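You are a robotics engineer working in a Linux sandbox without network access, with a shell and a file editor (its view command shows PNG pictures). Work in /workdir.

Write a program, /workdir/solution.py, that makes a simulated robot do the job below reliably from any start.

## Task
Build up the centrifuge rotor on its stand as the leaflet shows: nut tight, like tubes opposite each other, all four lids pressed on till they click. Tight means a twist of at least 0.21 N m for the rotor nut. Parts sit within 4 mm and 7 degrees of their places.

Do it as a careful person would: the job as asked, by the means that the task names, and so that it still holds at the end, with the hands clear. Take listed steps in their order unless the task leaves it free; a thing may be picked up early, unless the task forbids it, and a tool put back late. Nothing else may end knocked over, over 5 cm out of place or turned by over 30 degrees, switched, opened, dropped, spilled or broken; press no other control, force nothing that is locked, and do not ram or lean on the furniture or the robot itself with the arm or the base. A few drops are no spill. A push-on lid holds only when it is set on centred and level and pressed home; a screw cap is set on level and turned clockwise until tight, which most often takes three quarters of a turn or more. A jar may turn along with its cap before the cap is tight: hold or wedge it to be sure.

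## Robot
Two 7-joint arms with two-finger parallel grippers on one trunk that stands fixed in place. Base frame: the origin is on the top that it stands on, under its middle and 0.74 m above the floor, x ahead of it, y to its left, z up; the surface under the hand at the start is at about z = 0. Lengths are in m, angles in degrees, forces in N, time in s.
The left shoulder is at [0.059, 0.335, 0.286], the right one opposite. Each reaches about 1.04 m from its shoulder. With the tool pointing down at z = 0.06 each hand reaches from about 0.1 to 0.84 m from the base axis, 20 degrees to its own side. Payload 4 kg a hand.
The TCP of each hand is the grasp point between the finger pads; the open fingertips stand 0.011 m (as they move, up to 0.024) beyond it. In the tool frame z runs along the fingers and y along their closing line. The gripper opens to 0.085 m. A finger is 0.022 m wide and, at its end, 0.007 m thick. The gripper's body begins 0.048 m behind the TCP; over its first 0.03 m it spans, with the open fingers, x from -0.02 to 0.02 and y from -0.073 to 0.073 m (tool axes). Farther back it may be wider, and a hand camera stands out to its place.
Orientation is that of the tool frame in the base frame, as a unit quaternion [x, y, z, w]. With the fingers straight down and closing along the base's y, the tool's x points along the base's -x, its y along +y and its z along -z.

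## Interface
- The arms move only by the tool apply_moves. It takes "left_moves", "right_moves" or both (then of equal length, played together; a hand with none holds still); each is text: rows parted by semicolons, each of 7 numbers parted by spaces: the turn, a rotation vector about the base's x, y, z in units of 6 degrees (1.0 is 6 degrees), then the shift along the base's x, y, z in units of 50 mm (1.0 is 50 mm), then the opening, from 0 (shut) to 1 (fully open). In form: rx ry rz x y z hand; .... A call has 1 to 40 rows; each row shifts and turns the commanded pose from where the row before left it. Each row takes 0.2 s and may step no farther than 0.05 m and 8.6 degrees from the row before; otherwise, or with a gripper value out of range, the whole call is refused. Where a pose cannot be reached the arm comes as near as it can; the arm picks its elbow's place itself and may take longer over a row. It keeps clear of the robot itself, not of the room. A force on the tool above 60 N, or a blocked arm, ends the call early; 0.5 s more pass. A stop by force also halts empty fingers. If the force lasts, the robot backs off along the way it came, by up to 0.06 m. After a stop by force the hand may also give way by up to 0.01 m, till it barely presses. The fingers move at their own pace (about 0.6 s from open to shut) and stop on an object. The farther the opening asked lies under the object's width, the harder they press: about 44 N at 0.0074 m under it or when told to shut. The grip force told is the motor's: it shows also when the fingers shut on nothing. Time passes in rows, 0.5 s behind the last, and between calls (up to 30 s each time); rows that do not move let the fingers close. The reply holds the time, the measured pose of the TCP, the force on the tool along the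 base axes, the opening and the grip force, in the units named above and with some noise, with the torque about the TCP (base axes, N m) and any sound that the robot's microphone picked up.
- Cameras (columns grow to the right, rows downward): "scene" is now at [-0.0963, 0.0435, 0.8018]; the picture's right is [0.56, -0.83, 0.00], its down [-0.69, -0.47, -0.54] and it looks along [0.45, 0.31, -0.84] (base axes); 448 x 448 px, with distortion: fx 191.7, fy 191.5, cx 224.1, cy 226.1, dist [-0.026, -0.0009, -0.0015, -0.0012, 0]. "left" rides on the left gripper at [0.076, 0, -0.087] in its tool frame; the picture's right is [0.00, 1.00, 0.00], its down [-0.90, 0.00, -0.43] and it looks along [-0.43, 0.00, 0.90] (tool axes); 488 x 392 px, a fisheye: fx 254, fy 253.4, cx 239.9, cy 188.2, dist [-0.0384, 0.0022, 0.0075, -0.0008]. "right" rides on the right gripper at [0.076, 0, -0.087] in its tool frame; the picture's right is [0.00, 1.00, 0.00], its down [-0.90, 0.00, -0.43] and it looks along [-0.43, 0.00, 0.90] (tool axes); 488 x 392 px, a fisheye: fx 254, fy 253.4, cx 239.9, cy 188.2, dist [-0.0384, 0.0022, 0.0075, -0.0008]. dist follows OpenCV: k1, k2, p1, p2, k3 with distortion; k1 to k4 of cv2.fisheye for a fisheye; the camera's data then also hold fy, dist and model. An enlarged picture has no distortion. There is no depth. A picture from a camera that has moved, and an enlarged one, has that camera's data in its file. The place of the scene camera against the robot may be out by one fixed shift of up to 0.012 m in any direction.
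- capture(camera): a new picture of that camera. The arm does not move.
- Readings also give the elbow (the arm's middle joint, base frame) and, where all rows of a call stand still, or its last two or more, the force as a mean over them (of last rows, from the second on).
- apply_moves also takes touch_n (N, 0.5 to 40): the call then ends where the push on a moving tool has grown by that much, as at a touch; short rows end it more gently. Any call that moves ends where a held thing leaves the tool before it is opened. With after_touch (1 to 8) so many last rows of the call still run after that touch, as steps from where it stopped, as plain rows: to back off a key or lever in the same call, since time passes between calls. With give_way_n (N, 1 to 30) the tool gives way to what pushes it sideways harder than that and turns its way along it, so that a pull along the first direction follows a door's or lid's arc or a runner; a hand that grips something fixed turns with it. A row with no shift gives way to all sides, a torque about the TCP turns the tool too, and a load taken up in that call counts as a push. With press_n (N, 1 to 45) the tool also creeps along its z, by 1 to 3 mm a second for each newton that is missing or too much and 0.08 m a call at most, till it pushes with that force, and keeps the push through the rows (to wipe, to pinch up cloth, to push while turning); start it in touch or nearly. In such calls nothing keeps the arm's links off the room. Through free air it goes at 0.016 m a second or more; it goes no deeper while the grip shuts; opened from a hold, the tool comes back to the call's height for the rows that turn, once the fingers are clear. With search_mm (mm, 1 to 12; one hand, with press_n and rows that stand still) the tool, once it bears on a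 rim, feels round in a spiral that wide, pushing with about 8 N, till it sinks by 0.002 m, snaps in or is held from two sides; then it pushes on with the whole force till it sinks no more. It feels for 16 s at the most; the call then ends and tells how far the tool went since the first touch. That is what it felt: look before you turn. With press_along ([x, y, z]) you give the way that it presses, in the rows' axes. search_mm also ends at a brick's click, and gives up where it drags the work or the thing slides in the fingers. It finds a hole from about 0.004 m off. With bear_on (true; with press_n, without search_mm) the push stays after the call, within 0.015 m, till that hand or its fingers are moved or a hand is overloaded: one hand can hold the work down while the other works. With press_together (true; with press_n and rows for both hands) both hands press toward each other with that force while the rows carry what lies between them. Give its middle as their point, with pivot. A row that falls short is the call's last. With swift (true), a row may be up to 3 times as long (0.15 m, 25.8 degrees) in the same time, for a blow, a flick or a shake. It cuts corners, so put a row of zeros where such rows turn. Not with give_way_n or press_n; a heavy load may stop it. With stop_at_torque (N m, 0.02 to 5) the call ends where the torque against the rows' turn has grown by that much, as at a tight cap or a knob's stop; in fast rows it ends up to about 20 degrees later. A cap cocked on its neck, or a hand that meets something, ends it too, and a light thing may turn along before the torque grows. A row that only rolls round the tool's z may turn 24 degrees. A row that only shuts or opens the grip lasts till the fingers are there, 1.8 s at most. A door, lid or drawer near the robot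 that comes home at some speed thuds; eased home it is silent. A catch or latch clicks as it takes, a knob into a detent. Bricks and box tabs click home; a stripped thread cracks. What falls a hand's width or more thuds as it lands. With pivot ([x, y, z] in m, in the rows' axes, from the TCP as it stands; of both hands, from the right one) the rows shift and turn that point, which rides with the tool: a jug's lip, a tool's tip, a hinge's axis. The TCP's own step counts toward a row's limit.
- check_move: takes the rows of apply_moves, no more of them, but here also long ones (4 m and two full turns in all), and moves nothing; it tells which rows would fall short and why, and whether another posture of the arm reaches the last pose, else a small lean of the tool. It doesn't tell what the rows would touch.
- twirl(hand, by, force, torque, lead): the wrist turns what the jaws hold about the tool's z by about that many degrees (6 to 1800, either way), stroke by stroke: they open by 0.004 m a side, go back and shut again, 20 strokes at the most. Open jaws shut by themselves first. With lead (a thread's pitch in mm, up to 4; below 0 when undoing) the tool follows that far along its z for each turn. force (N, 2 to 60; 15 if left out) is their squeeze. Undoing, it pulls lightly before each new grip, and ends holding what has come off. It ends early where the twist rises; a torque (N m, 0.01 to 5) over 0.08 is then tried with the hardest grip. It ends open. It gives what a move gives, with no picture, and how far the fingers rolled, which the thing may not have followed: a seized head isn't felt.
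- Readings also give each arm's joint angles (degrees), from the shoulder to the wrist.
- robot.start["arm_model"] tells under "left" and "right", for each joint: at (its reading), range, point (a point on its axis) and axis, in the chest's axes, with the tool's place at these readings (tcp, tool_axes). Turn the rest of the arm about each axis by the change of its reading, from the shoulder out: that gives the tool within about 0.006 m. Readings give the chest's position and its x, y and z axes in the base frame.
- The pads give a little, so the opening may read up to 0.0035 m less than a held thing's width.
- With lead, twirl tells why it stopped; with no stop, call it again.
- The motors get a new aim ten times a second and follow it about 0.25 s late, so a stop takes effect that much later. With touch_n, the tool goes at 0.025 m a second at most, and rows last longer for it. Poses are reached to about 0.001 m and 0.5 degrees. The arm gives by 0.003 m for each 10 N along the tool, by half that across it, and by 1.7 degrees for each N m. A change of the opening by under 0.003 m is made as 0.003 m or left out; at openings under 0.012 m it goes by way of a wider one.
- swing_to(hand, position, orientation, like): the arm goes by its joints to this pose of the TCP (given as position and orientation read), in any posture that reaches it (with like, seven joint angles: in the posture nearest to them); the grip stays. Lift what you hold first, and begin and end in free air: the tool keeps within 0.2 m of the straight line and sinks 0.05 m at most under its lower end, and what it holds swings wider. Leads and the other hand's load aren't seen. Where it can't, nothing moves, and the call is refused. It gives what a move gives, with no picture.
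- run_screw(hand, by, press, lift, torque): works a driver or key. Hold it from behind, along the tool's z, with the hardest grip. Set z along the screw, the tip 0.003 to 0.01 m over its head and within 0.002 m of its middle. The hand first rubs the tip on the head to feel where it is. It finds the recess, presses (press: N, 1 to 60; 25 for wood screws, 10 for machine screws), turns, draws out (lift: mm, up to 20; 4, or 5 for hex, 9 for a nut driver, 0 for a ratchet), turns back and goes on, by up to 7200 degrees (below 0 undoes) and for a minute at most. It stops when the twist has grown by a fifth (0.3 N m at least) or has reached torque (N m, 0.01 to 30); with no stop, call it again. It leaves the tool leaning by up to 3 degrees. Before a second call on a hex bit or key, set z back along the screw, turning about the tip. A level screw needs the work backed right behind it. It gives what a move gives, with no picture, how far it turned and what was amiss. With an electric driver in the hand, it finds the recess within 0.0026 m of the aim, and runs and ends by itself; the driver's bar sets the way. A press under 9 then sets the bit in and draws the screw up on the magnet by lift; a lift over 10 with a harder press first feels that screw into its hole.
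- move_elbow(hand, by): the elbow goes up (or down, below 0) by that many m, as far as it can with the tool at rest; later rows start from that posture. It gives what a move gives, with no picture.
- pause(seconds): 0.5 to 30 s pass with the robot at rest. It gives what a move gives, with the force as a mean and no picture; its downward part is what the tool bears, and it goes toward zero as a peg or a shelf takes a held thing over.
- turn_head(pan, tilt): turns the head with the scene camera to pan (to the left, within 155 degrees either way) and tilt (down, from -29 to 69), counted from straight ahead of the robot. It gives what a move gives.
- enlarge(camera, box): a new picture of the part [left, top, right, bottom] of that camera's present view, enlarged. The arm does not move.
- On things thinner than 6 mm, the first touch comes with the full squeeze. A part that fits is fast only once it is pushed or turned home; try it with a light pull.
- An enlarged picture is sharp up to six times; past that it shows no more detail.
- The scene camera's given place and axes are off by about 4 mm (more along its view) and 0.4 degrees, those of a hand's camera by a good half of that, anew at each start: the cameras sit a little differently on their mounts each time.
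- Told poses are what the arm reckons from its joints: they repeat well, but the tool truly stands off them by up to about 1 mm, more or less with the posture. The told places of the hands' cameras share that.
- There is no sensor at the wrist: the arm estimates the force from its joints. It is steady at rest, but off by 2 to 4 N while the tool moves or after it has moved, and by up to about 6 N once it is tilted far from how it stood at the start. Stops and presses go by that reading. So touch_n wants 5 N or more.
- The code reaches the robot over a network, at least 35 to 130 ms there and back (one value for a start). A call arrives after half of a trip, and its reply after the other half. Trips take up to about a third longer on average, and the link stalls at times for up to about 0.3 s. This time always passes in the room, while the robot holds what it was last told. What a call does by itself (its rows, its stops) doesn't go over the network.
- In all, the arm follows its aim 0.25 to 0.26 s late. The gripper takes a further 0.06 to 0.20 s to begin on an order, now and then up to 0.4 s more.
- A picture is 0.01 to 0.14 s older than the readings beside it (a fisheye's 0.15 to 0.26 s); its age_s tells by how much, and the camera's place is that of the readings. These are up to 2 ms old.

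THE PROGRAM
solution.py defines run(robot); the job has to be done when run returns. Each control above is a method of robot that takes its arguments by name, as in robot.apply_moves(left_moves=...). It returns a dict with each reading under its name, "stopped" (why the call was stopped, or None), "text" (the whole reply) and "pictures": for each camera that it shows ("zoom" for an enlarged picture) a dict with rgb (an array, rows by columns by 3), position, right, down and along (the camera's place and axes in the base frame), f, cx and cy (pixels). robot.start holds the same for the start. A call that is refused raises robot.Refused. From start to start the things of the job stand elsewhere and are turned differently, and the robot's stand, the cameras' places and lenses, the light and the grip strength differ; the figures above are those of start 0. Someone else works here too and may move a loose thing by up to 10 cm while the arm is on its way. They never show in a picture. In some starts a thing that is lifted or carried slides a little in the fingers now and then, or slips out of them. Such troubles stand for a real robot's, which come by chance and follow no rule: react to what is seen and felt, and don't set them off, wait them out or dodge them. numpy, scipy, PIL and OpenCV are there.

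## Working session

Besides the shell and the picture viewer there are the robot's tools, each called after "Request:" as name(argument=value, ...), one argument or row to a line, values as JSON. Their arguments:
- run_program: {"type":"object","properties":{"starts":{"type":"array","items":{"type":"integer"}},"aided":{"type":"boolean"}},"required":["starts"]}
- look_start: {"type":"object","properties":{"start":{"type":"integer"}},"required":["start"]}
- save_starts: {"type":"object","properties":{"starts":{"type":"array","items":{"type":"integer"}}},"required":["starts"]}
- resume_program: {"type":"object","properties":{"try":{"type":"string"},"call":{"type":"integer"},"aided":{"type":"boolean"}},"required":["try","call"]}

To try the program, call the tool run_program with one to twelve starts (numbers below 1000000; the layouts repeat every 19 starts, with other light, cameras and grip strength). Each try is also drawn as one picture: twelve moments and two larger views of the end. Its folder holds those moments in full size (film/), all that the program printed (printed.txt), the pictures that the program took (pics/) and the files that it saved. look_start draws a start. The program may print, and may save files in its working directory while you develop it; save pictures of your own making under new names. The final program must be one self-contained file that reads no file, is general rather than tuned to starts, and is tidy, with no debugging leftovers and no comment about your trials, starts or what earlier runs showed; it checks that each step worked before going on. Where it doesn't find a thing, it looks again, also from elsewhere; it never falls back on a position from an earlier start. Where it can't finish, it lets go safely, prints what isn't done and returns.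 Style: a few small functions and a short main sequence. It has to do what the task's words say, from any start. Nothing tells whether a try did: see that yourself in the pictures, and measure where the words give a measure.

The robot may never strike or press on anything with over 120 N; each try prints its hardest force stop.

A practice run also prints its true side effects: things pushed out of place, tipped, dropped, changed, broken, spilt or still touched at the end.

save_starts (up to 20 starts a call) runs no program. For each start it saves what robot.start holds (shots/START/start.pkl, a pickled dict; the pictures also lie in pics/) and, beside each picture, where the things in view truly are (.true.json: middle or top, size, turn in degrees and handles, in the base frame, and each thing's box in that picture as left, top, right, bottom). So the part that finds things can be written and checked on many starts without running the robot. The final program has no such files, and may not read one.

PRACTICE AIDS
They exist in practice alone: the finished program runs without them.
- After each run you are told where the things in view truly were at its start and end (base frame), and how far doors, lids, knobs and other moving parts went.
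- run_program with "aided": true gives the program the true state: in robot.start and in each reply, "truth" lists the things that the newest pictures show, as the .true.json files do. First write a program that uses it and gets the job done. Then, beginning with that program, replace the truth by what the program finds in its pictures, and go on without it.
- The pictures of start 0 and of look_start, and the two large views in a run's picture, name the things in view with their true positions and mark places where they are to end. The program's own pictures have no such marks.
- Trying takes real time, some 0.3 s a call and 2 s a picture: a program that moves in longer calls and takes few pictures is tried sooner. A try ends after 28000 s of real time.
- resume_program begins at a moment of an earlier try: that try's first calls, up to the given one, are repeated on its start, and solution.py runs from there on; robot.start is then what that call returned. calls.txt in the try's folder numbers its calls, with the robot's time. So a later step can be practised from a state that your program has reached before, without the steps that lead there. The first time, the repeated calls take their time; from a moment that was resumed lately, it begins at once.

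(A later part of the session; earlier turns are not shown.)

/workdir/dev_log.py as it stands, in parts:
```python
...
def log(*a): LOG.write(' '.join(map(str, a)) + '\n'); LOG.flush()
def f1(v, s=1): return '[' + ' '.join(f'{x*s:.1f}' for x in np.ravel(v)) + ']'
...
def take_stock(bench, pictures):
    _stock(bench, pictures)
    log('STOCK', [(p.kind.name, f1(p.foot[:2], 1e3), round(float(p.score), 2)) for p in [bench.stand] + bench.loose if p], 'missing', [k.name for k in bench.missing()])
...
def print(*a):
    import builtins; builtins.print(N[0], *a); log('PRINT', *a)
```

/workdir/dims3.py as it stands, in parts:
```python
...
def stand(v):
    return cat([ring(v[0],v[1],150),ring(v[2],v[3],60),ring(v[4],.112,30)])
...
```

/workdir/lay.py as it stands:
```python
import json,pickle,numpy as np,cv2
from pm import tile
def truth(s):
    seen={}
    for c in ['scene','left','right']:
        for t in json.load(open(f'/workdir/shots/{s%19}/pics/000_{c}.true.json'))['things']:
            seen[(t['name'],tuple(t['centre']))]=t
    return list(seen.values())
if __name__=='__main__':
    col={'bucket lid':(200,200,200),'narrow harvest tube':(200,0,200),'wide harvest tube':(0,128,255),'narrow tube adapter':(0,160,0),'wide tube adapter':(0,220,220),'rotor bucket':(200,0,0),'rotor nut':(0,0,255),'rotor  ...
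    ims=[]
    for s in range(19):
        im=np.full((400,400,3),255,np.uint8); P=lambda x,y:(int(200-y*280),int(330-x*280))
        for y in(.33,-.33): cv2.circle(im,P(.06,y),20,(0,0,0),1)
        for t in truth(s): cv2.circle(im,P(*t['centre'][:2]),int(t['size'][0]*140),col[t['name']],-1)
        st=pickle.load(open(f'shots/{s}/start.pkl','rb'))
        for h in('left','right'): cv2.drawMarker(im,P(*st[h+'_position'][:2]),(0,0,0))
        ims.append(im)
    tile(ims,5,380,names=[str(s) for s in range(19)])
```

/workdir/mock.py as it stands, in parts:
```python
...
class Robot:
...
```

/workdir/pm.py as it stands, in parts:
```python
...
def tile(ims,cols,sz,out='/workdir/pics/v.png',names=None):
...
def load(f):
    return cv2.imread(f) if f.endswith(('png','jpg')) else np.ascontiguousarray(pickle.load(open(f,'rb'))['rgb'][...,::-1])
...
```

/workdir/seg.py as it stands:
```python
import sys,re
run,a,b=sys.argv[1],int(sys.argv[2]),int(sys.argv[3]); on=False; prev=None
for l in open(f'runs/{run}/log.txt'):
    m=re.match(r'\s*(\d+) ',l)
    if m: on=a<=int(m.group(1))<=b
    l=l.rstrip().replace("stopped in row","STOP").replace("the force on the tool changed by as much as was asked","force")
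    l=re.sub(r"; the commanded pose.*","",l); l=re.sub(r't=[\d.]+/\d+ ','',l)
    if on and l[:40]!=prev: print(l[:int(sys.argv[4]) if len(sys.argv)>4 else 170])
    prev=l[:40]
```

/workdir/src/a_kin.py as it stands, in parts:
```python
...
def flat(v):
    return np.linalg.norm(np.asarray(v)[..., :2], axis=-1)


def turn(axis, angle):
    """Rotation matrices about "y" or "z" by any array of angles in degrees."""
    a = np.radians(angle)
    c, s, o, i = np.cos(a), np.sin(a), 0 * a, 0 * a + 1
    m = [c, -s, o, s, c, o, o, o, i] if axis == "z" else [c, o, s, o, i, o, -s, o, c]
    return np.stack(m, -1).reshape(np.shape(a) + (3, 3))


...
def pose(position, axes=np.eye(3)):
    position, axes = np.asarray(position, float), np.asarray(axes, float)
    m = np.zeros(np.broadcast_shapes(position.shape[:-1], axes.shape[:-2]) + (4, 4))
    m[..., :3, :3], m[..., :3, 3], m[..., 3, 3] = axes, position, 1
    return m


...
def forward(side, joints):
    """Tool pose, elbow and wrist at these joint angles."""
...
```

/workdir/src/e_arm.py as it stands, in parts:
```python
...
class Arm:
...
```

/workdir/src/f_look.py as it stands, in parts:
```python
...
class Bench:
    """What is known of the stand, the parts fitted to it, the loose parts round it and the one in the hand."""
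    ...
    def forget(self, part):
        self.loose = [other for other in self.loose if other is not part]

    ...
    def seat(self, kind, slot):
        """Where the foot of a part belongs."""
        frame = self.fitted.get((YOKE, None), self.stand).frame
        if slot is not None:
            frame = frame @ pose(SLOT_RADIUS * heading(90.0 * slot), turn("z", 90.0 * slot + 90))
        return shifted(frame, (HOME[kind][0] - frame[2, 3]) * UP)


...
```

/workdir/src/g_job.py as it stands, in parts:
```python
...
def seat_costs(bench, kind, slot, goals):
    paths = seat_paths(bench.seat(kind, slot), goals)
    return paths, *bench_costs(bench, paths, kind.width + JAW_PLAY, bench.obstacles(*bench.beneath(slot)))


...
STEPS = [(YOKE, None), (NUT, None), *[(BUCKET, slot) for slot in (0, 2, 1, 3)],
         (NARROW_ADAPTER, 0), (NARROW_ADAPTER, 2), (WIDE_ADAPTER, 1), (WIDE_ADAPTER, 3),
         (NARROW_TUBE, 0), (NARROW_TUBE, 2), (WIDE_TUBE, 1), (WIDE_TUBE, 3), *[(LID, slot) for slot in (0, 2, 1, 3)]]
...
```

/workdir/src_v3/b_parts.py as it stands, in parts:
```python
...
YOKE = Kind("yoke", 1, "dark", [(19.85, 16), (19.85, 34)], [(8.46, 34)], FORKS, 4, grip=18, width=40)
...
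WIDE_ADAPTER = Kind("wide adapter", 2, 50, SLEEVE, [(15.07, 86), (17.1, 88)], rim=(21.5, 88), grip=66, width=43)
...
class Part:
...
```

```bash
cd /workdir && cat t21.py sum21.sh mock.py; cat t20.py | head -80; ls runs/032_start75 | head -30; ls runs/032_start75 | wc -l
```

```text
from t20 import *
import copy,collections
rng=np.random.default_rng(int(sys.argv[1])); T=collections.Counter(); t0=time.time()
_take=dev.take; TAKES=[]
def take(b,parts,grips):
    r=_take(b,parts,grips)
    if r: TAKES.append(round(float(np.degrees(np.arccos(np.clip(-(np.linalg.inv(b.held))[2,2],-1,1))))))
    return r
dev.take=take
def fall(b,part,tilt):
    k=part.kind; obs=b.obstacles(part); sgn=np.sign(SHOULDER[b.arm.side][1])
    def gap(f):
        pts=np.concatenate([circle(k.width/2,h,16)[0] for h in np.linspace(0,k.height,7)])
        return gaps(place(f,pts)[None],0,obs+ROBOT)[0]
    for _ in range(200):
        u=rng.random(); spot=part.foot*(1-u)+b.stand.foot*u+np.r_[rng.normal(0,.06,2),0]; yaw=rng.uniform(0,360)
        if gap(k.resting(spot,tilt,yaw))<=0: continue
        d=heading(yaw+90)*.002
        for _ in range(int(rng.choice([0,30,80]))):
            if gap(k.resting(spot+d,tilt,yaw))<=0: break
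            spot=spot+d
        if abs(spot[1]-b.stand.foot[1]-sgn*.09)<.22 and 0.05<spot[0]<1.0: return k.resting(spot,tilt,yaw),gap(k.resting(spot,tilt,yaw))
while time.time()-t0<int(sys.argv[2]):
    run=rng.choice(RUNS[:4]+RUNS[8:]); r,b=bench_of(run); n=rng.integers(1,18)
    for kind,slot in STEPS[:n]:
        p=min([p for p in b.loose if p.kind is kind],key=lambda p:flat(p.foot-b.stand.foot)); b.forget(p); b.fitted[kind,slot]=Part(kind,b.seat(kind,slot))
    kind,slot=STEPS[n]; p=min([p for p in b.loose if p.kind is kind],key=lambda p:flat(p.foot-b.stand.foot))
    tilt=180. if kind not in TUBES and rng.random()<.15 else 90.
    p.frame,g=fall(b,p,tilt)
    # the fallen one is taken last
    while sum(q.kind is kind for q in b.loose)>1:
        b.forget(next(q for q in b.loose if q.kind is kind and q is not p)); b.fitted[kind,slot]=Part(kind,b.seat(kind,slot)); n+=1; kind,slot=STEPS[n]
    TAKES.clear(); t=time.time(); f0=p.frame.copy(); snap=[(q.kind.name,q.frame.copy()) for q in b.obstacles()]
    r._set(b.arm.side,pose(b.stand.foot+.31*UP,tool_axes(0.,0.)),inverse(b.arm.side,pose(b.stand.foot+.31*UP,tool_axes(0.,0.)),0,1)); b.arm.reply=r.st
    try: pick(b,kind,slot); insert(b,kind,slot); res='ok'
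    except Trouble as e:
        res=str(e); near=min(b.obstacles(p),key=lambda o:gaps(place(f0,kind.hull())[None],0,[o])[0])
        print(run,kind.name,tilt,f1(Part(kind,f0).middle[:2],1e3),'yaw',round(float(bearing(f0[:3,2]))),'gap %.3f'%g,near.kind.name,'r=%.3f'%flat(Part(kind,f0).middle-b.stand.foot),TAKES,res)
    T[kind.name,tilt,res=='ok',len(TAKES)]+=1
for k in sorted(T): print(k,T[k])
cat o1.txt o2.txt | grep '^(' | python -c "
import sys,collections
T=collections.Counter()
for l in sys.stdin:
    k,n=l.rsplit(' ',1); k=eval(k); T[k[0],k[2]]+=int(n)
print({k:(T[k,False],T[k,True]) for k,_ in sorted(T)}, sum(v for k,v in T.items() if k[1])/sum(T.values()))"
from dev import *
import dev
class Robot:
    class Refused(Exception): pass
    def __init__(s, layout):
        s.start=pickle.load(open(f'shots/{layout}/start.pkl','rb')); s.st={k:v for k,v in s.start.items()}; s.calls=[]; s.width=None
    def _set(s,side,T,q=None):
        s.st[side+'_position']=T[:3,3].tolist(); s.st[side+'_orientation']=Rotation.from_matrix(T[:3,:3]).as_quat().tolist()
        if q is None:
            old=np.array(s.st[side+'_joint angles']); c=[inverse(side,T,sw,fl) for sw in (0,-20,20) for fl in (1,-1)]
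            q=min(c,key=lambda q:abs(q-old).sum())
        s.st[side+'_joint angles']=list(q); s.st['stopped']=None; s.st['text']=''; return s.st
    def swing_to(s,hand,position,orientation,like):
        s.calls.append(('swing',position)); return s._set(hand,pose(position,Rotation.from_quat(orientation).as_matrix()),like)
    def apply_moves(s,**k):
        side='left' if 'left_moves' in k else 'right'; rows=np.array([r.split() for r in k[side+'_moves'].split(';')],float); assert len(rows)<=40
        for r in rows:
            T=pose(s.st[side+'_position'],Rotation.from_quat(s.st[side+'_orientation']).as_matrix())
            s._set(side,pose(T[:3,3]+r[3:6]*.05,Rotation.from_rotvec(r[:3]*6,degrees=True).as_matrix()@T[:3,:3]))
        s.st[side+'_width']=0.02
        s.calls.append(('move',len(rows),s.st[side+'_position'])); return s.st
dev.holding=lambda arm: True
dev.measure=lambda bench,part,slack: part
dev.measure_held=lambda bench: None
dev.check_surroundings=lambda *a: None
def make(layout):
    r=Robot(layout); side='right' if layout in (6,11,16) else 'left'; b=Bench(Arm(r,side)); parts=true_parts(layout)
    b.stand=next(p for p in parts if p.kind is STAND); b.loose=[p for p in parts if p.kind is not STAND]
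    nt=[p for p in b.loose if p.kind is NARROW_TUBE]
    b.places=[p.foot for p in b.loose if p.kind not in TUBES]
    return r,b
def book(b,kind,slot):
    b.fitted[kind,slot]=Part(kind,b.aim.frame); 
dev.LIFTS=[];dev.LEG=[]
_carry=dev.carry
def carry(bench,*goals,joints=None):
    if len(goals)==3: dev.LIFTS.append((goals[0]-bench.arm.tool)[2,3]); dev.LEG.append(flat((goals[1]-goals[0])[:3,3]))
    _carry(bench,*goals,joints=joints)
dev.carry=carry
from mock import *
import os
RUNS=['014_start39','014_start44','014_start46','014_start50','018_start51','018_start52','018_start53','018_start54']+[f'025_start{s}' for s in range(57,65)]
def bench_of(run):
    s=int(run.split('start')[1])%19; r=Robot(s); side='right' if s in (6,11,16) else 'left'; b=Bench(Arm(r,side))
    if not os.path.exists(f'stock_{run}.pkl'):
        take_stock(b,[L(f) for f in sorted(glob.glob(f'runs/{run}/w*.pkl'))[:8]])
        pickle.dump([(p.kind.name,p.frame) for p in b.obstacles()],open(f'stock_{run}.pkl','wb'))
    K={k.name:k for k in KINDS}; parts=[Part(K[n],f) for n,f in pickle.load(open(f'stock_{run}.pkl','rb'))]
    b.stand,b.loose=parts[0],parts[1:]; b.places=[(p.foot+q.foot)*[.5,.5,0] for i,p in enumerate(b.loose) for q in b.loose[i:]]
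    return r,b
dev.inspect=lambda bench,seat: seat
if __name__=='__main__':
  for run in [RUNS[int(a)] for a in sys.argv[1:]]:
    r,b=bench_of(run); print(run)
    for kind,slot in STEPS:
        t=time.time(); n=len(r.calls); pick(b,kind,slot); part=b.taken; c=r.calls[n:]; T=b.arm.tool; n=len(r.calls)
        lift=c[-1]; insert(b,kind,slot); sw=[x[0] for x in r.calls[n:]]
        b.fitted[kind,slot]=Part(kind,b.aim.frame)
        print(f'  {kind.name:15s} {slot} from {f1(part.foot[:2],1e3)} pitch {np.degrees(np.arcsin(T[2,0])):.0f} swings {sum(x[0]=="swing" for x in c)} lift {dev.LIFTS[-1]:.3f} leg {dev.LEG[-1]:.2f} rows {lift[1]} {"SWING" if "swing" in sw else "straight"} {time.time()-t:.1f}s')
calls.txt
e0092.pkl
e0104.pkl
e0116.pkl
e0128.pkl
e0140.pkl
e0152.pkl
e0164.pkl
e0176.pkl
e0212.pkl
e0224.pkl
e0236.pkl
e0248.pkl
e0260.pkl
e0272.pkl
e0284.pkl
e0296.pkl
e0332.pkl
e0344.pkl
e0356.pkl
e0368.pkl
e0380.pkl
e0392.pkl
e0404.pkl
e0416.pkl
e0453.pkl
e0465.pkl
e0477.pkl
e0489.pkl
e0501.pkl
456
```

```bash
cd /workdir && python seg.py 032_start75 40 110 200 | cut -c1-200 | head -50; cat dev.py pm.py; cat runs/032_start75/printed.txt | head -20
```

```text
   41 fit bucket score 0.46 foot [520.4 464.3 -1.3] d=[0.4 2.8 -1.3][0.0 0.0 0.0] truth-fit [-1.4 -1.3 1.3] tilt 0
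42 apply  p=[519.9 460.9 319.7] F=[1.1 0.7 -1.0] w=85.3
   44 fit bucket score 0.50 foot [521.0 464.6 -1.9] d=[1.0 3.1 -1.9][0.0 0.0 0.0] truth-fit [-2.0 -1.6 1.9] tilt 0
CAL None [-0.3 0.3 -0.6] [-0.13 -0.23 -0.09]
STOCK [('stand', '[595.0 276.5]', 0.91), ('rack', '[402.5 234.0]', 0.4), ('yoke', '[872.5 279.0]', 0.35), ('nut', '[402.5 369.0]', 0.76), ('bucket', '[520.0 464.0]', 0.67), ('bucket', '[372.5 481.5]',
PLAN yoke direct h=42 at [872.5 279.0 17.0] tilt 0 yaw -2 pitch 25 roll 0
45 swing  p=[814.0 281.5 310.0] F=[0.1 0.4 1.2] w=85.3 q=[3, 48, -2, 38, 2, 69, -2]
46 apply  p=[867.9 279.6 181.7] F=[0.7 -2.1 1.3] w=85.3
   48 fit yoke score 0.51 foot [872.2 277.9 0.0] d=[-1.1 -0.1 0.0][0.0 0.0 1.1] truth-fit [-0.2 -0.9 0.0] tilt 0
49 apply  p=[868.0 277.7 68.5] F=[0.6 0.6 0.1] w=52.5
50 apply {'touch_n': 8} p=[867.9 277.8 42.0] F=[-0.4 1.3 -1.6] w=52.5
   51 fit yoke score 0.35 foot [872.3 278.0 0.0] d=[0.1 -0.1 0.0][0.0 0.0 0.0] truth-fit [-0.3 -1.0 -0.0] tilt 0
52 apply  p=[867.8 277.6 42.5] F=[-0.5 0.9 -1.5] w=39.3
53 apply  p=[827.7 277.9 212.3] F=[-1.3 -0.1 -4.2] w=38.5
54 apply  p=[607.5 239.4 212.6] F=[0.8 -1.8 0.4] w=28.5  ['STOP 10 (left hand): the held thing left the tool
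PRINT Looking again: the yoke has slipped out
55 apply  p=[606.8 239.7 310.5] F=[0.5 -2.1 -1.7] w=28.5
56 apply  p=[606.8 239.7 310.0] F=[0.6 -2.1 -1.6] w=85.3
57 swing  p=[154.1 150.1 336.3] F=[0.5 -0.1 -0.4] w=85.3 q=[81, -18, -3, 117, 14, 79, -86]
60 swing  p=[374.7 150.3 336.3] F=[-0.9 -0.7 -0.7] w=85.3 q=[42, -2, 5, 104, 10, 65, -40]
63 swing  p=[595.0 150.3 335.5] F=[-0.9 0.7 -2.0] w=85.3 q=[22, 25, 2, 71, 5, 70, -22]
66 swing  p=[756.9 150.6 322.7] F=[-0.6 0.1 -1.4] w=85.3 q=[18, 42, 1, 47, 7, 67, -18]
69 swing  p=[784.9 450.8 331.4] F=[-0.8 -0.3 0.7] w=85.3 q=[-11, 50, 0, 28, -4, 82, 11]
72 swing  p=[594.5 450.4 336.6] F=[1.9 -1.0 -0.4] w=85.3 q=[-16, 22, -1, 76, -4, 68, 16]
75 swing  p=[374.3 450.1 336.4] F=[2.2 0.7 -2.2] w=85.3 q=[-25, -6, 2, 109, -7, 64, 29]
78 swing  p=[154.8 449.6 336.6] F=[0.6 0.6 -2.0] w=85.3 q=[-78, -28, 2, 122, -14, 83, 81]
STOCK [('stand', '[595.0 276.5]', 0.37), ('rack', '[402.5 234.0]', 0.39), ('nut', '[402.5 369.0]', 0.75), ('bucket', '[520.0 464.0]', 0.64), ('bucket', '[372.5 481.5]', 0.64), ('bucket', '[297.5 361.5
EXAMINE [690.0 236.5 0.0] ['yoke']
81 swing  p=[645.4 236.3 336.0] F=[-0.8 0.4 0.5] w=85.3 q=[10, 29, -1, 65, 3, 72, -11]
84 swing  p=[589.2 236.7 324.0] F=[2.5 0.9 -1.5] w=85.3 q=[-7, 27, -30, 72, 17, 74, 158]
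87 swing  p=[698.9 225.9 338.8] F=[1.0 1.4 -1.1] w=85.3 q=[7, 51, -4, 21, 0, 104, 41]
90 swing  p=[689.7 337.2 323.3] F=[1.4 0.7 -1.0] w=85.3 q=[-5, 51, 1, 25, -11, 105, -86]
  -> None 69
EXAMINE [637.5 201.5 0.0] ['yoke']
93 swing  p=[592.2 201.4 336.4] F=[2.1 0.8 -0.3] w=85.3 q=[14, 22, -2, 75, 5, 68, -18]
96 swing  p=[536.6 202.1 324.0] F=[1.0 -0.4 -0.3] w=85.3 q=[-7, 22, -36, 81, 18, 72, 150]
99 swing  p=[652.8 161.0 337.0] F=[0.7 -0.8 -1.9] w=85.3 q=[15, 48, -2, 28, 2, 104, 54]
102 swing  p=[672.2 296.6 323.8] F=[2.0 1.1 -0.8] w=85.3 q=[-1, 51, 2, 25, -11, 108, -70]
  -> None 52
EXAMINE [635.0 261.5 0.0] ['yoke']
105 swing  p=[588.7 261.5 336.5] F=[2.0 -0.7 -1.0] w=85.3 q=[8, 20, -1, 79, 3, 66, -9]
108 swing  p=[533.8 261.6 324.0] F=[1.6 0.3 0.8] w=85.3 q=[-18, 20, -38, 84, 16, 70, 158]
import glob,pickle,time,sys
exec(''.join(open(f).read() for f in sorted(glob.glob('/workdir/src/*.py'))))
from pm import tile
from lay import truth
def L(f,c=np.eye(4)): return Picture(pickle.load(open(f,'rb')),c)
NAMES={'bucket lid':LID,'narrow harvest tube':NARROW_TUBE,'wide harvest tube':WIDE_TUBE,'narrow tube adapter':NARROW_ADAPTER,'wide tube adapter':WIDE_ADAPTER,'rotor bucket':BUCKET,'rotor nut':NUT,'rotor stand':STAND,'rotor yoke':YOKE}
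def true_parts(s): return [Part(NAMES[t['name']],pose([*t['centre'][:2],t['foot_top_z'][0]],turn('z',t['yaw']+(90. if 'rotor bucket'==t['name'] else 0.)))) for t in truth(s)]
def overlay(pic,pts,s=1,gamma=1):
    im=cv2.resize((255*(pic.rgb[...,::-1]/255)**gamma).astype(np.uint8),None,fx=s,fy=s,interpolation=cv2.INTER_CUBIC)
    for u in (pic.project(pts)+.5)*s-.5:
        if abs(u).max()<5000: cv2.circle(im,(int(round(u[0])),int(round(u[1]))),1 if s>1 else 0,(0,0,255),-1)
    return im
def R(f):
    d=pickle.load(open(f,'rb')); d['rgb']=cv2.imdecode(d['rgb'],1); p=Picture(d,d['corr']); p.kind=next(k for k in KINDS if k.name==d['kind']); return p
def f1(v, s=1): return '[' + ' '.join(f'{x*s:.1f}' for x in np.ravel(v)) + ']'
def show(p,frame,s=1,kind=None): return overlay(p,place(frame,(kind or p.kind).edges(frame,p.eye)[0]),s)
import sys,pickle,cv2,numpy as np
def tile(ims,cols,sz,out='/workdir/pics/v.png',names=None):
    o=[]
    for i,im in enumerate(ims):
        s=sz/max(im.shape[:2]); im=cv2.resize(im,None,fx=s,fy=s,interpolation=cv2.INTER_AREA if s<1 else cv2.INTER_CUBIC)[:sz,:sz]
        t=np.zeros((sz,sz,3),np.uint8); t[:im.shape[0],:im.shape[1]]=im
        if names: cv2.putText(t,names[i],(3,14),0,.45,(0,0,255),1)
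        o.append(t)
    while len(o)%cols: o.append(np.zeros((sz,sz,3),np.uint8))
    cv2.imwrite(out,np.vstack([np.hstack(o[i:i+cols]) for i in range(0,len(o),cols)]))
def load(f):
    return cv2.imread(f) if f.endswith(('png','jpg')) else np.ascontiguousarray(pickle.load(open(f,'rb'))['rgb'][...,::-1])
if __name__=='__main__':
    fs=sys.argv[3:]
    tile([load(f) for f in fs],int(sys.argv[1]),int(sys.argv[2]),names=[f.split('/')[-1][:-4] for f in fs])
54 Looking again: the yoke has slipped out
416 Looking again: no yoke can be taken
777 Looking again: no yoke can be taken
1138 Looking again: no yoke can be taken
1499 Looking again: no yoke can be taken
1860 Looking again: no yoke can be taken
2221 Looking again: no yoke can be taken
2582 Looking again: no yoke can be taken
2943 Looking again: no yoke can be taken
3304 Looking again: no yoke can be taken
3304 FAILED yoke
3304 fitted 0
```

```bash
cd /workdir && cat > ve.py <<'E'
from dev import *
from pm import tile
ims=[]
for a in sys.argv[2:]:
    run,n=a.split(':'); e=pickle.load(open(f'runs/{run}/e{int(n):04d}.pkl','rb')); print(e[0],e[3],len(e[1]))
    ims+=[np.ascontiguousarray(d['rgb'][...,::-1]) for d in e[1]]
tile(ims,4,int(sys.argv[1]))
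E
python ve.py 400 032_start75:92 032_start75:104
```

```text
[0.69   0.2365 0.    ] ['yoke'] 4
[0.6375 0.2015 0.    ] ['yoke'] 4
```

View /workdir/pics/v.png

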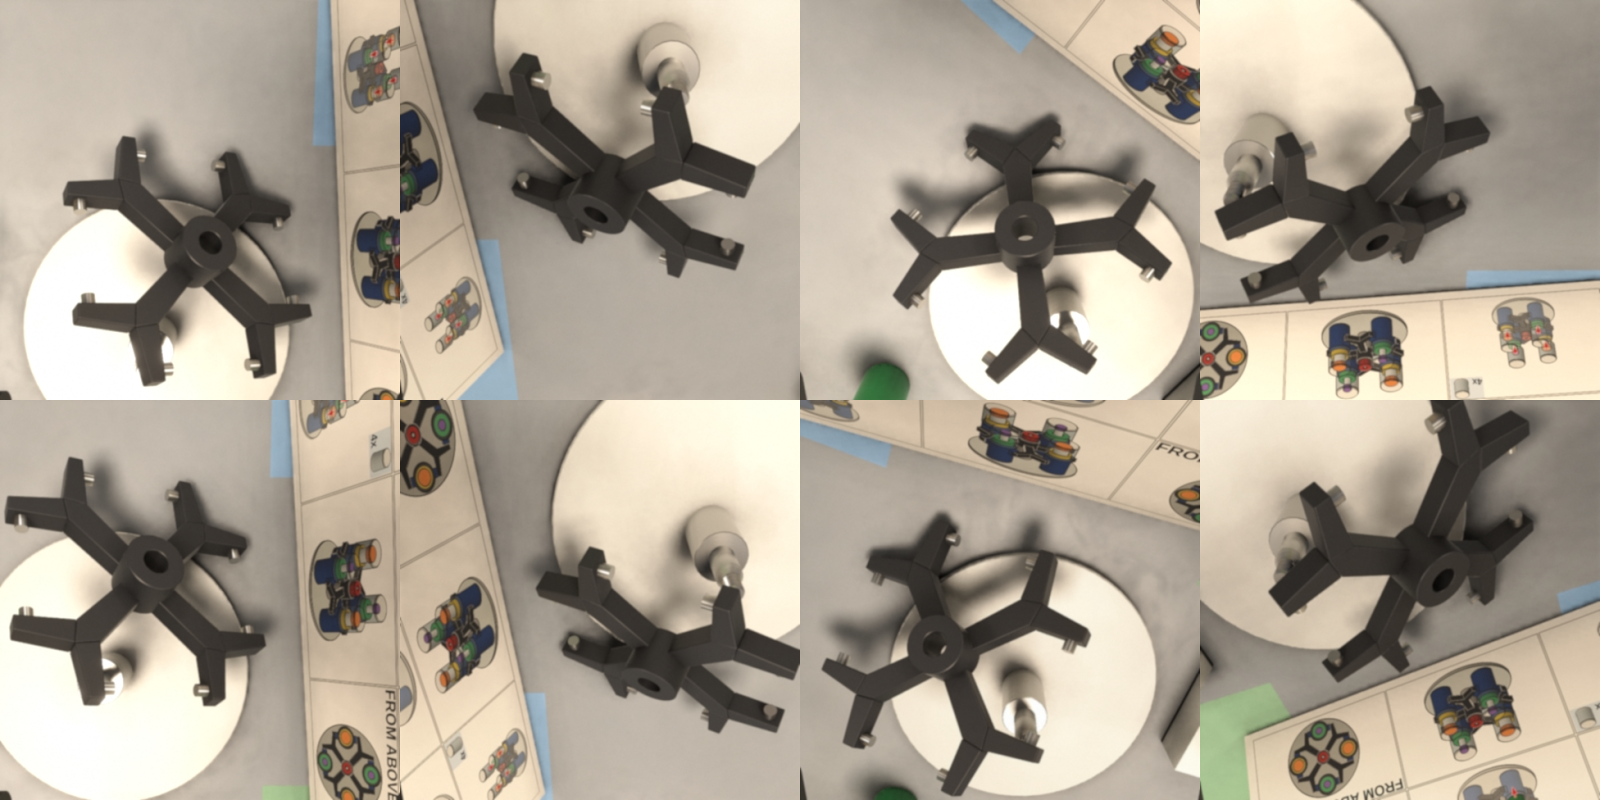

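```bash
cd /workdir && for r in runs/*; do if [ -f $r/log.txt ]; then n=$(grep -c "left the tool" $r/log.txt); d=$(grep -c "^DROP" $r/log.txt); if [ $n -gt 0 ]; then echo "== $r slips $n drops $d"; grep -B1 -A3 "left the tool" $r/log.txt | grep "apply\|swing\|PRINT" | grep -B1 -A1 "left the tool" | cut -c1-110; fi; fi; done 2>/dev/null | head -120
```

```text
== runs/013_start39 slips 2 drops 0
52 apply  t=130.1/156 p=[777.8 223.5 42.2] F=[1.2 -0.1 -1.6] w=39.8  
53 apply  t=131.5/157 p=[778.5 223.5 122.4] F=[0.8 -0.6 -0.6] w=28.5  ['stopped in row 4 (left hand): the held
PRINT yoke: the hand fell short (stopped in row 4 (left hand): the held thing left the tool; the commanded pos
54 apply  t=133.5/158 p=[778.3 223.5 261.6] F=[0.7 -1.1 -0.8] w=28.5  
== runs/014_start39 slips 2 drops 0
52 apply  t=131.7/187 p=[777.6 224.3 42.3] F=[1.5 -1.0 0.1] w=39.8  
53 apply  t=133.4/189 p=[777.5 224.4 175.8] F=[0.7 -1.3 0.1] w=28.5  ['stopped in row 6 (left hand): the held 
PRINT Looking again: the yoke has slipped out
--
498 apply  t=1029.5/1278 p=[828.0 368.5 54.5] F=[2.6 -1.8 0.4] w=55.8  
499 apply  t=1031.1/1280 p=[826.9 369.3 162.8] F=[0.7 -1.2 -1.2] w=44.1  ['stopped in row 5 (left hand): the h
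PRINT Looking again: the lid has slipped out
== runs/014_start50 slips 1 drops 0
582 apply  t=1213.5/1591 p=[189.8 275.8 194.2] F=[-0.1 0.1 -2.1] w=55.2  
583 apply  t=1215.4/1593 p=[226.6 244.5 309.6] F=[-0.4 -1.0 -0.7] w=44.1  ['heard: thud', 'stopped in row 7 (l
PRINT Looking again: the lid has slipped out
== runs/025_start61 slips 1 drops 0
156 apply  t=481.2/553 p=[359.4 533.4 78.4] F=[-0.7 0.1 -0.3] w=54.0  
157 apply  t=483.1/555 p=[358.9 534.0 211.7] F=[-2.1 0.9 -1.9] w=42.4  ['stopped in row 6 (left hand): the hel
PRINT Looking again: the bucket has slipped out
== runs/031_start72 slips 3 drops 3
363 apply  t=845.4/830 p=[239.7 201.0 78.2] F=[-1.0 -2.1 0.6] w=54.0  
364 apply  t=847.2/831 p=[245.8 202.9 223.1] F=[0.3 -1.0 -1.5] w=42.0  ['stopped in row 7 (left hand): the hel
PRINT Looking again: the bucket has slipped out
--
1136 apply  t=3035.7/2764 p=[750.8 597.2 32.0] F=[-1.4 -1.8 3.0] w=42.7  
1137 apply  t=3037.1/2765 p=[750.7 597.2 122.6] F=[-1.6 -0.9 1.4] w=31.2  ['stopped in row 5 (left hand): the 
PRINT Looking again: the narrow adapter has slipped out
--
1451 apply  t=3719.1/3406 p=[834.7 510.2 54.2] F=[-0.6 -0.3 3.1] w=55.2  
1452 apply  t=3720.5/3407 p=[834.7 510.7 139.3] F=[-1.9 -0.7 0.5] w=44.4  ['stopped in row 4 (left hand): the 
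PRINT Looking again: the lid has slipped out
== runs/031_start73 slips 3 drops 5
472 apply  t=1255.5/1121 p=[599.7 -372.6 87.8] F=[-0.1 0.7 0.2] w=42.9  
473 apply  t=1256.8/1122 p=[580.2 -327.7 112.8] F=[0.5 0.7 0.0] w=31.2  ['stopped in row 5 (right hand): the h
PRINT Looking again: the narrow adapter has slipped out
--
821 apply  t=2042.5/1872 p=[816.6 -135.8 115.9] F=[-2.0 2.2 0.3] w=33.5  
822 apply  t=2046.5/1875 p=[642.7 -132.1 286.9] F=[-1.4 1.0 -1.2] w=22.4  ['heard: thud', 'stopped in row 15 (
PRINT Looking again: the wide tube has slipped out
823 apply  t=2047.3/1876 p=[642.1 -132.6 304.8] F=[-1.2 2.0 0.8] w=22.4  ['stopped in row 1 (right hand): the 
824 apply  t=2048.7/1877 p=[642.2 -132.6 305.1] F=[-1.7 2.1 0.8] w=85.3  
== runs/032_start72 slips 1 drops 4
489 apply  t=1289.8/1442 p=[679.4 469.1 88.9] F=[0.1 -1.3 1.2] w=42.5  
490 apply  t=1291.0/1444 p=[669.2 451.9 150.3] F=[-1.1 -1.2 0.7] w=31.2  ['stopped in row 4 (left hand): the h
PRINT Looking again: the narrow adapter has slipped out
== runs/032_start74 slips 1 drops 2
412 swing  t=3167.9/3675 p=[751.5 220.2 309.5] F=[-0.8 1.9 0.2] w=31.5 q=[8, 55, -3, 19, 3, 96, 0] 
413 apply  t=3169.9/3677 p=[776.4 215.9 165.5] F=[-1.2 -0.5 1.6] w=20.3  ['heard: thud', 'stopped in row 7 (le
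PRINT Looking again: the nut has slipped out
== runs/032_start75 slips 1 drops 0
53 apply  t=141.8/206 p=[827.7 277.9 212.3] F=[-1.3 -0.1 -4.2] w=38.5  
54 apply  t=144.3/209 p=[607.5 239.4 212.6] F=[0.8 -1.8 0.4] w=28.5  ['stopped in row 10 (left hand): the held
PRINT Looking again: the yoke has slipped out
```

```bash
cd /workdir && grep -n "REFUSED" runs/032_start72/log.txt | cut -c1-260 | head -8; n=$(grep -n "REFUSED" runs/032_start72/log.txt | head -1 | cut -d: -f1); sed -n "$((n-14)),$((n+40))p" runs/032_start72/log.txt | cut -c1-170; grep -c REFUSED runs/0[23]*/log.txt | grep -v ":0"
```

```text
544:641 REFUSED swing_to was refused: it found no way there; nothing moved
546:643 REFUSED swing_to was refused: it found no way there; nothing moved
548:644 REFUSED swing_to was refused: it found no way there; nothing moved
550:646 REFUSED swing_to was refused: it found no way there; nothing moved
552:647 REFUSED swing_to was refused: it found no way there; nothing moved
554:649 REFUSED swing_to was refused: it found no way there; nothing moved
556:650 REFUSED swing_to was refused: it found no way there; nothing moved
558:652 REFUSED swing_to was refused: it found no way there; nothing moved
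622 swing  t=1577.4/1762 p=[638.8 492.4 324.2] F=[1.3 -1.0 2.2] w=85.2 q=[-6, 35, 24, 58, -18, 81, -154] 
625 swing  t=1582.7/1767 p=[716.5 362.9 314.0] F=[0.5 -0.7 -1.1] w=85.2 q=[11, 51, 2, 33, 28, 95, -87] 
628 swing  t=1588.2/1771 p=[725.7 484.3 339.1] F=[-2.0 -1.1 0.2] w=85.2 q=[-12, 52, -2, 19, 5, 99, -18] 
  -> ('wide adapter', '[740.0 488.1 21.1]', 'tilt', 91, 'yaw', 104, 0.55) 55
PLAN wide adapter direct h=84 at [740.0 488.1 21.1] tilt 91 yaw 100 pitch -20 roll 10
631 swing  t=1599.6/1785 p=[670.1 563.7 309.5] F=[-0.2 -1.5 1.7] w=85.2 q=[-32, 48, -1, 37, -22, 92, -72] 
632 apply  t=1601.8/1786 p=[705.3 519.8 167.9] F=[0.4 -1.7 1.9] w=85.2  
   634 fit wide adapter held score 0.43 foot [751.1 445.1 21.6] d=[0.3 -0.4 0.0][-0.0 -0.0 0.0] truth-fit [0.7 0.2 0.9] tilt 90
635 apply  t=1604.3/1791 p=[721.2 523.7 76.5] F=[1.2 -0.2 2.6] w=55.2  
636 apply {'touch_n': 8} t=1607.0/1792 p=[728.8 526.6 30.7] F=[-1.0 0.3 2.1] w=55.2  
   637 fit wide adapter held score 0.47 foot [751.0 445.4 22.7] d=[-0.0 0.3 1.1][0.0 -0.0 -0.0] truth-fit [0.7 -0.1 -0.2] tilt 90
638 apply  t=1608.5/1794 p=[728.9 526.7 31.0] F=[-0.8 0.5 3.2] w=42.7  
639 apply  t=1611.3/1797 p=[682.9 473.3 178.8] F=[0.1 -0.6 -0.7] w=42.7  
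640 apply  t=1613.3/1799 p=[683.4 473.2 310.4] F=[-0.9 -0.5 0.8] w=42.7  
641 REFUSED swing_to was refused: it found no way there; nothing moved
642 swing  t=1617.0/1803 p=[479.3 309.9 385.1] F=[0.9 -2.4 -0.1] w=42.7 q=[1, 15, -2, 75, 0, 90, -22] 
643 REFUSED swing_to was refused: it found no way there; nothing moved
PRINT Looking again: swing_to was refused: it found no way there; nothing moved
644 REFUSED swing_to was refused: it found no way there; nothing moved
645 swing  t=1619.1/1806 p=[473.3 254.8 386.0] F=[0.2 -0.1 -0.6] w=42.7 q=[10, 14, -1, 75, 0, 90, 3] 
646 REFUSED swing_to was refused: it found no way there; nothing moved
PRINT Looking again: swing_to was refused: it found no way there; nothing moved
647 REFUSED swing_to was refused: it found no way there; nothing moved
648 swing  t=1621.4/1810 p=[477.7 374.5 386.2] F=[-0.1 -1.2 0.3] w=42.7 q=[-6, 14, 0, 75, 0, 90, -13] 
649 REFUSED swing_to was refused: it found no way there; nothing moved
PRINT Looking again: swing_to was refused: it found no way there; nothing moved
650 REFUSED swing_to was refused: it found no way there; nothing moved
651 swing  t=1623.5/1813 p=[475.3 265.9 385.0] F=[-1.1 -0.7 0.8] w=42.7 q=[8, 15, -1, 75, 0, 90, 10] 
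652 REFUSED swing_to was refused: it found no way there; nothing moved
PRINT Looking again: swing_to was refused: it found no way there; nothing moved
653 REFUSED swing_to was refused: it found no way there; nothing moved
654 swing  t=1625.0/1815 p=[470.4 239.0 385.5] F=[0.4 -0.1 -0.8] w=42.7 q=[12, 15, 0, 75, 0, 90, 19] 
655 REFUSED swing_to was refused: it found no way there; nothing moved
PRINT Looking again: swing_to was refused: it found no way there; nothing moved
656 REFUSED swing_to was refused: it found no way there; nothing moved
657 swing  t=1626.9/1817 p=[479.6 351.7 385.6] F=[-1.6 -2.8 0.8] w=42.7 q=[-3, 14, 0, 75, 0, 90, 25] 
658 REFUSED swing_to was refused: it found no way there; nothing moved
PRINT Looking again: swing_to was refused: it found no way there; nothing moved
659 REFUSED swing_to was refused: it found no way there; nothing moved
660 swing  t=1628.6/1820 p=[474.5 257.8 385.7] F=[-1.1 0.1 0.8] w=42.7 q=[9, 15, -1, 75, 0, 91, 29] 
661 REFUSED swing_to was refused: it found no way there; nothing moved
PRINT Looking again: swing_to was refused: it found no way there; nothing moved
662 REFUSED swing_to was refused: it found no way there; nothing moved
663 swing  t=1629.7/1821 p=[469.1 235.5 385.8] F=[-0.9 1.0 0.0] w=42.7 q=[11, 14, -2, 75, 1, 90, 28] 
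664 REFUSED swing_to was refused: it found no way there; nothing moved
PRINT Looking again: swing_to was refused: it found no way there; nothing moved
665 swing  t=1635.9/1829 p=[601.0 621.6 309.6] F=[1.2 -0.9 0.9] w=42.7 q=[-64, 54, -19, 60, -52, 88, 113] 
666 apply  t=1637.7/1831 p=[652.7 559.5 224.9] F=[-0.3 -0.8 1.4] w=42.7  
667 apply {'touch_n': 8} t=1644.5/1839 p=[653.9 561.2 84.9] F=[0.9 -1.4 2.6] w=42.7  ["stopped in row 7 (left hand): the force on the tool changed by as much as was asked
668 apply  t=1645.7/1840 p=[653.9 561.2 84.9] F=[0.8 -1.3 2.6] w=73.7  
669 apply  t=1647.7/1842 p=[653.2 560.8 224.2] F=[-1.1 -0.3 2.2] w=73.7  
670 apply  t=1649.5/1843 p=[602.5 621.3 310.9] F=[0.7 -0.2 -0.3] w=73.7  
671 apply  t=1650.5/1843 p=[602.5 621.5 310.7] F=[0.5 -0.2 -0.3] w=85.2  
672 swing  t=1661.2/1850 p=[154.6 149.6 335.9] F=[1.0 -1.3 1.5] w=85.2 q=[80, -18, -3, 117, 14, 79, -86] 
675 swing  t=1665.5/1853 p=[374.9 149.6 336.0] F=[-1.5 -0.7 -0.1] w=85.2 q=[41, -2, 4, 105, 10, 65, -40] 
runs/025_start59/log.txt:6
runs/025_start60/log.txt:7
runs/029_start61/log.txt:1
runs/031_start71/log.txt:1
runs/031_start72/log.txt:1
runs/031_start73/log.txt:5
runs/032_start72/log.txt:16
```

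```bash
cd /workdir && sed -n 641,648p runs/032_start72/calls.txt | cut -c1-330; grep -h "REFUSED" runs/025_start59/log.txt runs/031_start73/log.txt runs/029_start61/log.txt | cut -c1-150 | head -12; ls runs/032_start72 | grep -v "pkl$"
```

```text
641 1617.0 s swing_to
642 1619.1 s swing_to
643 1621.4 s swing_to
644 1623.5 s swing_to
645 1625.0 s swing_to
646 1626.9 s swing_to
647 1628.6 s swing_to
648 1629.7 s swing_to
219 REFUSED swing_to was refused: it found no way there; nothing moved
220 REFUSED swing_to was refused: it found no way there; nothing moved
221 REFUSED swing_to was refused: it found no way there; nothing moved
623 REFUSED swing_to was refused: it found no way there; nothing moved
624 REFUSED swing_to was refused: it found no way there; nothing moved
625 REFUSED swing_to was refused: it found no way there; nothing moved
901 REFUSED swing_to was refused: it found no way there; nothing moved
1232 REFUSED swing_to was refused: it found no way there; nothing moved
1234 REFUSED swing_to was refused: it found no way there; nothing moved
1240 REFUSED swing_to was refused: it found no way there; nothing moved
1247 REFUSED swing_to was refused: it found no way there; nothing moved
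219 REFUSED swing_to was refused: it found no way there; nothing moved
calls.txt
film
film.png
log.txt
pics
printed.txt
solution.py
```

```bash
cd /workdir && grep "STOCK" runs/032_start72/log.txt | head -1 | cut -c1-100; sed -n 540,543p runs/032_start72/log.txt | cut -c1-100; grep "fit yoke" runs/032_start72/log.txt | tail -1; cat > t30.py <<'E'
from dev import *
import re
def dev_of(side,a,b):
    T=forward(side,np.linspace(a,b,30))[0][:,:3,3]; d=T[-1]-T[0]
    s=np.clip((T-T[0])@d/max(d@d,1e-9),0,1); return np.linalg.norm(T-T[0]-s[:,None]*d,axis=1).max(), min(T[0,2],T[-1,2])-T[:,2].min()
if __name__=='__main__':
  out=[]
  for f in glob.glob('runs/0[23]*/log.txt'):
    s=int(f.split('start')[1].split('/')[0])%19; side='right' if s in (6,11,16) else 'left'; last=None
    for l in open(f):
        m=re.match(r'(\d+) swing .*q=(\[.*?\])',l)
        if m:
            q=np.array(eval(m[2]),float)
            if last is not None and int(m[1])>5: out.append((*dev_of(side,last,q),abs(q-last).max(),f,m[1]))
            last=q
        elif re.match(r'\d+ apply',l): last=None
  o=np.array([x[:3] for x in out]); print(len(o),np.percentile(o,[50,90,99,100],axis=0))
  for x in sorted(out)[-5:]: print(x)
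  for x in sorted(out,key=lambda x:x[1])[-5:]: print(x)
E
python t30.py
```

```text
STOCK [('stand', '[592.5 316.5]', 0.89), ('rack', '[380.0 226.5]', 0.36), ('yoke', '[835.0 269.0]', 
   637 fit wide adapter held score 0.47 foot [751.0 445.4 22.7] d=[-0.0 0.3 1.1][0.0 -0.0 -0.0] trut
638 apply  t=1608.5/1794 p=[728.9 526.7 31.0] F=[-0.8 0.5 3.2] w=42.7  
639 apply  t=1611.3/1797 p=[682.9 473.3 178.8] F=[0.1 -0.6 -0.7] w=42.7  
640 apply  t=1613.3/1799 p=[683.4 473.2 310.4] F=[-0.9 -0.5 0.8] w=42.7  
   440 fit yoke score 0.48 foot [588.9 312.4 61.0] d=[0.3 -0.5 0.0][0.0 0.0 0.0] truth-fit [0.1 -0.4 0.0] tilt 0
2939 [[1.60566662e-02 0.00000000e+00 6.00000000e+01]
 [3.60790085e-02 1.40940443e-03 1.69000000e+02]
 [1.72334620e-01 3.15819366e-02 2.34620000e+02]
 [2.53839883e-01 5.66077816e-02 2.44000000e+02]]
(np.float64(0.24229775309111465), np.float64(0.0), np.float64(114.0), 'runs/031_start72/log.txt', '807')
(np.float64(0.24229775309111465), np.float64(0.0), np.float64(115.0), 'runs/031_start72/log.txt', '703')
(np.float64(0.2495581828812989), np.float64(0.0), np.float64(104.0), 'runs/032_start75/log.txt', '658')
(np.float64(0.25014102617811745), np.float64(0.0), np.float64(174.0), 'runs/031_start72/log.txt', '1720')
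(np.float64(0.2538398826810008), np.float64(0.0), np.float64(108.0), 'runs/029_start63/log.txt', '245')
(np.float64(0.04968701670747994), np.float64(0.04669237695556505), np.float64(181.0), 'runs/032_start75/log.txt', '2292')
(np.float64(0.048218040001058414), np.float64(0.046901763993878076), np.float64(181.0), 'runs/032_start75/log.txt', '475')
(np.float64(0.04970143930031745), np.float64(0.04839446206558906), np.float64(182.0), 'runs/032_start75/log.txt', '1810')
(np.float64(0.04977494966211101), np.float64(0.04840700304842521), np.float64(181.0), 'runs/032_start75/log.txt', '2412')
(np.float64(0.06334818585231675), np.float64(0.05660778161033847), np.float64(179.0), 'runs/021_start52/log.txt', '76')
```

```bash
cd /workdir && grep "fit yoke" runs/032_start72/log.txt | sed -n 3,5p | cut -c1-120; cat > t31.py <<'E'
from t20 import *
from t30 import dev_of
r=Robot(15); b=Bench(Arm(r,'left')); take_stock(b,[L(f) for f in sorted(glob.glob('runs/032_start72/w*.pkl'))[:8]])
y=pickle.load(open('runs/032_start72/f0440.pkl','rb'))['result']; b.fitted[YOKE,None]=Part(YOKE,y); b.forget(next(p for p in b.loose if p.kind is YOKE))
for kind,slot in STEPS[1:8]:
    p=min([p for p in b.loose if p.kind is kind],key=lambda p:flat(p.foot-b.stand.foot)); b.forget(p); b.fitted[kind,slot]=Part(kind,b.seat(kind,slot))
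d=pickle.load(open('runs/032_start72/f0637.pkl','rb')); held=np.linalg.inv(d['tool'])@d['result']; kind=WIDE_ADAPTER
for slot in (1,3):
    turns = pose(np.zeros(3), turn("z", np.arange(0.0, 360, 10)))
    paths, joints, costs = seat_costs(b, kind, slot, b.seat(kind, slot) @ turns @ np.linalg.inv(held))
    for i in costs.argsort()[:6]:
        if costs[i]<np.inf: print(slot,round(costs[i],1),f1(paths[i,0,:3,3],1e3),f1(paths[i,0,:3,2]),joints[i].round(),np.round(dev_of('left',np.array([1,15,-2,75,0,90,-22.]),joints[i]),3), f1(forward('left',joints[i])[2],1e3))
E
python t31.py
```

```text
   57 fit yoke held score 0.43 foot [534.3 345.0 169.9] d=[-0.6 0.7 -1.0][-0.0 0.0 5.4] truth-fit [0.6 -0.1 0.1] tilt 1
   57 fit yoke held score 0.43 foot [534.1 345.1 170.0] d=[-0.6 0.8 -0.9][0.0 -0.6 5.5] truth-fit [0.7 -0.1 -0.0] tilt 1
   60 fit yoke held score 0.42 foot [588.0 312.6 124.3] d=[0.2 -0.5 -0.1][-0.0 -0.0 0.2] truth-fit [0.9 -0.5 0.7] tilt 1
1 0.6 [496.4 592.3 310.0] [0.5 -0.8 -0.3] [-70.  50. -19.  70. -47.  97. 122.] [0.052 0.01 ] [351.4 844.1 416.5]
1 1.0 [462.4 568.4 310.0] [0.6 -0.7 -0.3] [-79.  41. -23.  90. -50.  86. 128.] [0.055 0.017] [275.8 791.2 416.5]
1 1.2 [534.1 609.8 310.0] [0.3 -0.9 -0.3] [-66.  63. -34.  45. -35. 107. 109.] [0.066 0.007] [435.0 883.0 416.5]
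1 1.5 [432.9 539.1 310.0] [0.7 -0.6 -0.3] [-69.  30.   0. 107. 117. -87. -39.] [0.326 0.004] [210.5 726.0 416.5]
1 3.7 [409.1 505.0 310.0] [0.8 -0.5 -0.3] [-73.  22.   0. 124. 112. -81. -34.] [0.311 0.012] [157.6 650.5 416.5]
3 1.0 [355.6 119.9 310.0] [0.8 0.5 -0.3] [  83.   24.    0.  120. -120.  -86.   33.] [0.351 0.015] [103.8 -25.2 416.5]
3 1.6 [338.0 157.6 310.0] [0.9 0.3 -0.3] [  89.   16.    0.  134. -116.  -81.   28.] [0.347 0.027] [64.9 58.5 416.5]
3 23.2 [379.4 85.8 310.0] [0.7 0.6 -0.3] [  77.   32.    0.  104. -123.  -93.   38.] [0.363 0.006] [156.6 -100.7 416.5]
3 40.7 [442.8 32.6 310.0] [0.5 0.8 -0.3] [  76.   50.   19.   68.   44.  103. -124.] [0.052 0.012] [297.3 -218.9 416.5]
3 40.9 [408.8 56.4 310.0] [0.6 0.7 -0.3] [  96.   47.   42.   87.   36.   84. -120.] [0.072 0.036] [221.8 -166.0 416.5]
3 41.9 [480.5 15.0 310.0] [0.3 0.9 -0.3] [  76.   66.   49.   44.   21.  109. -106.] [0.077 0.018] [380.9 -258.0 416.5]
```

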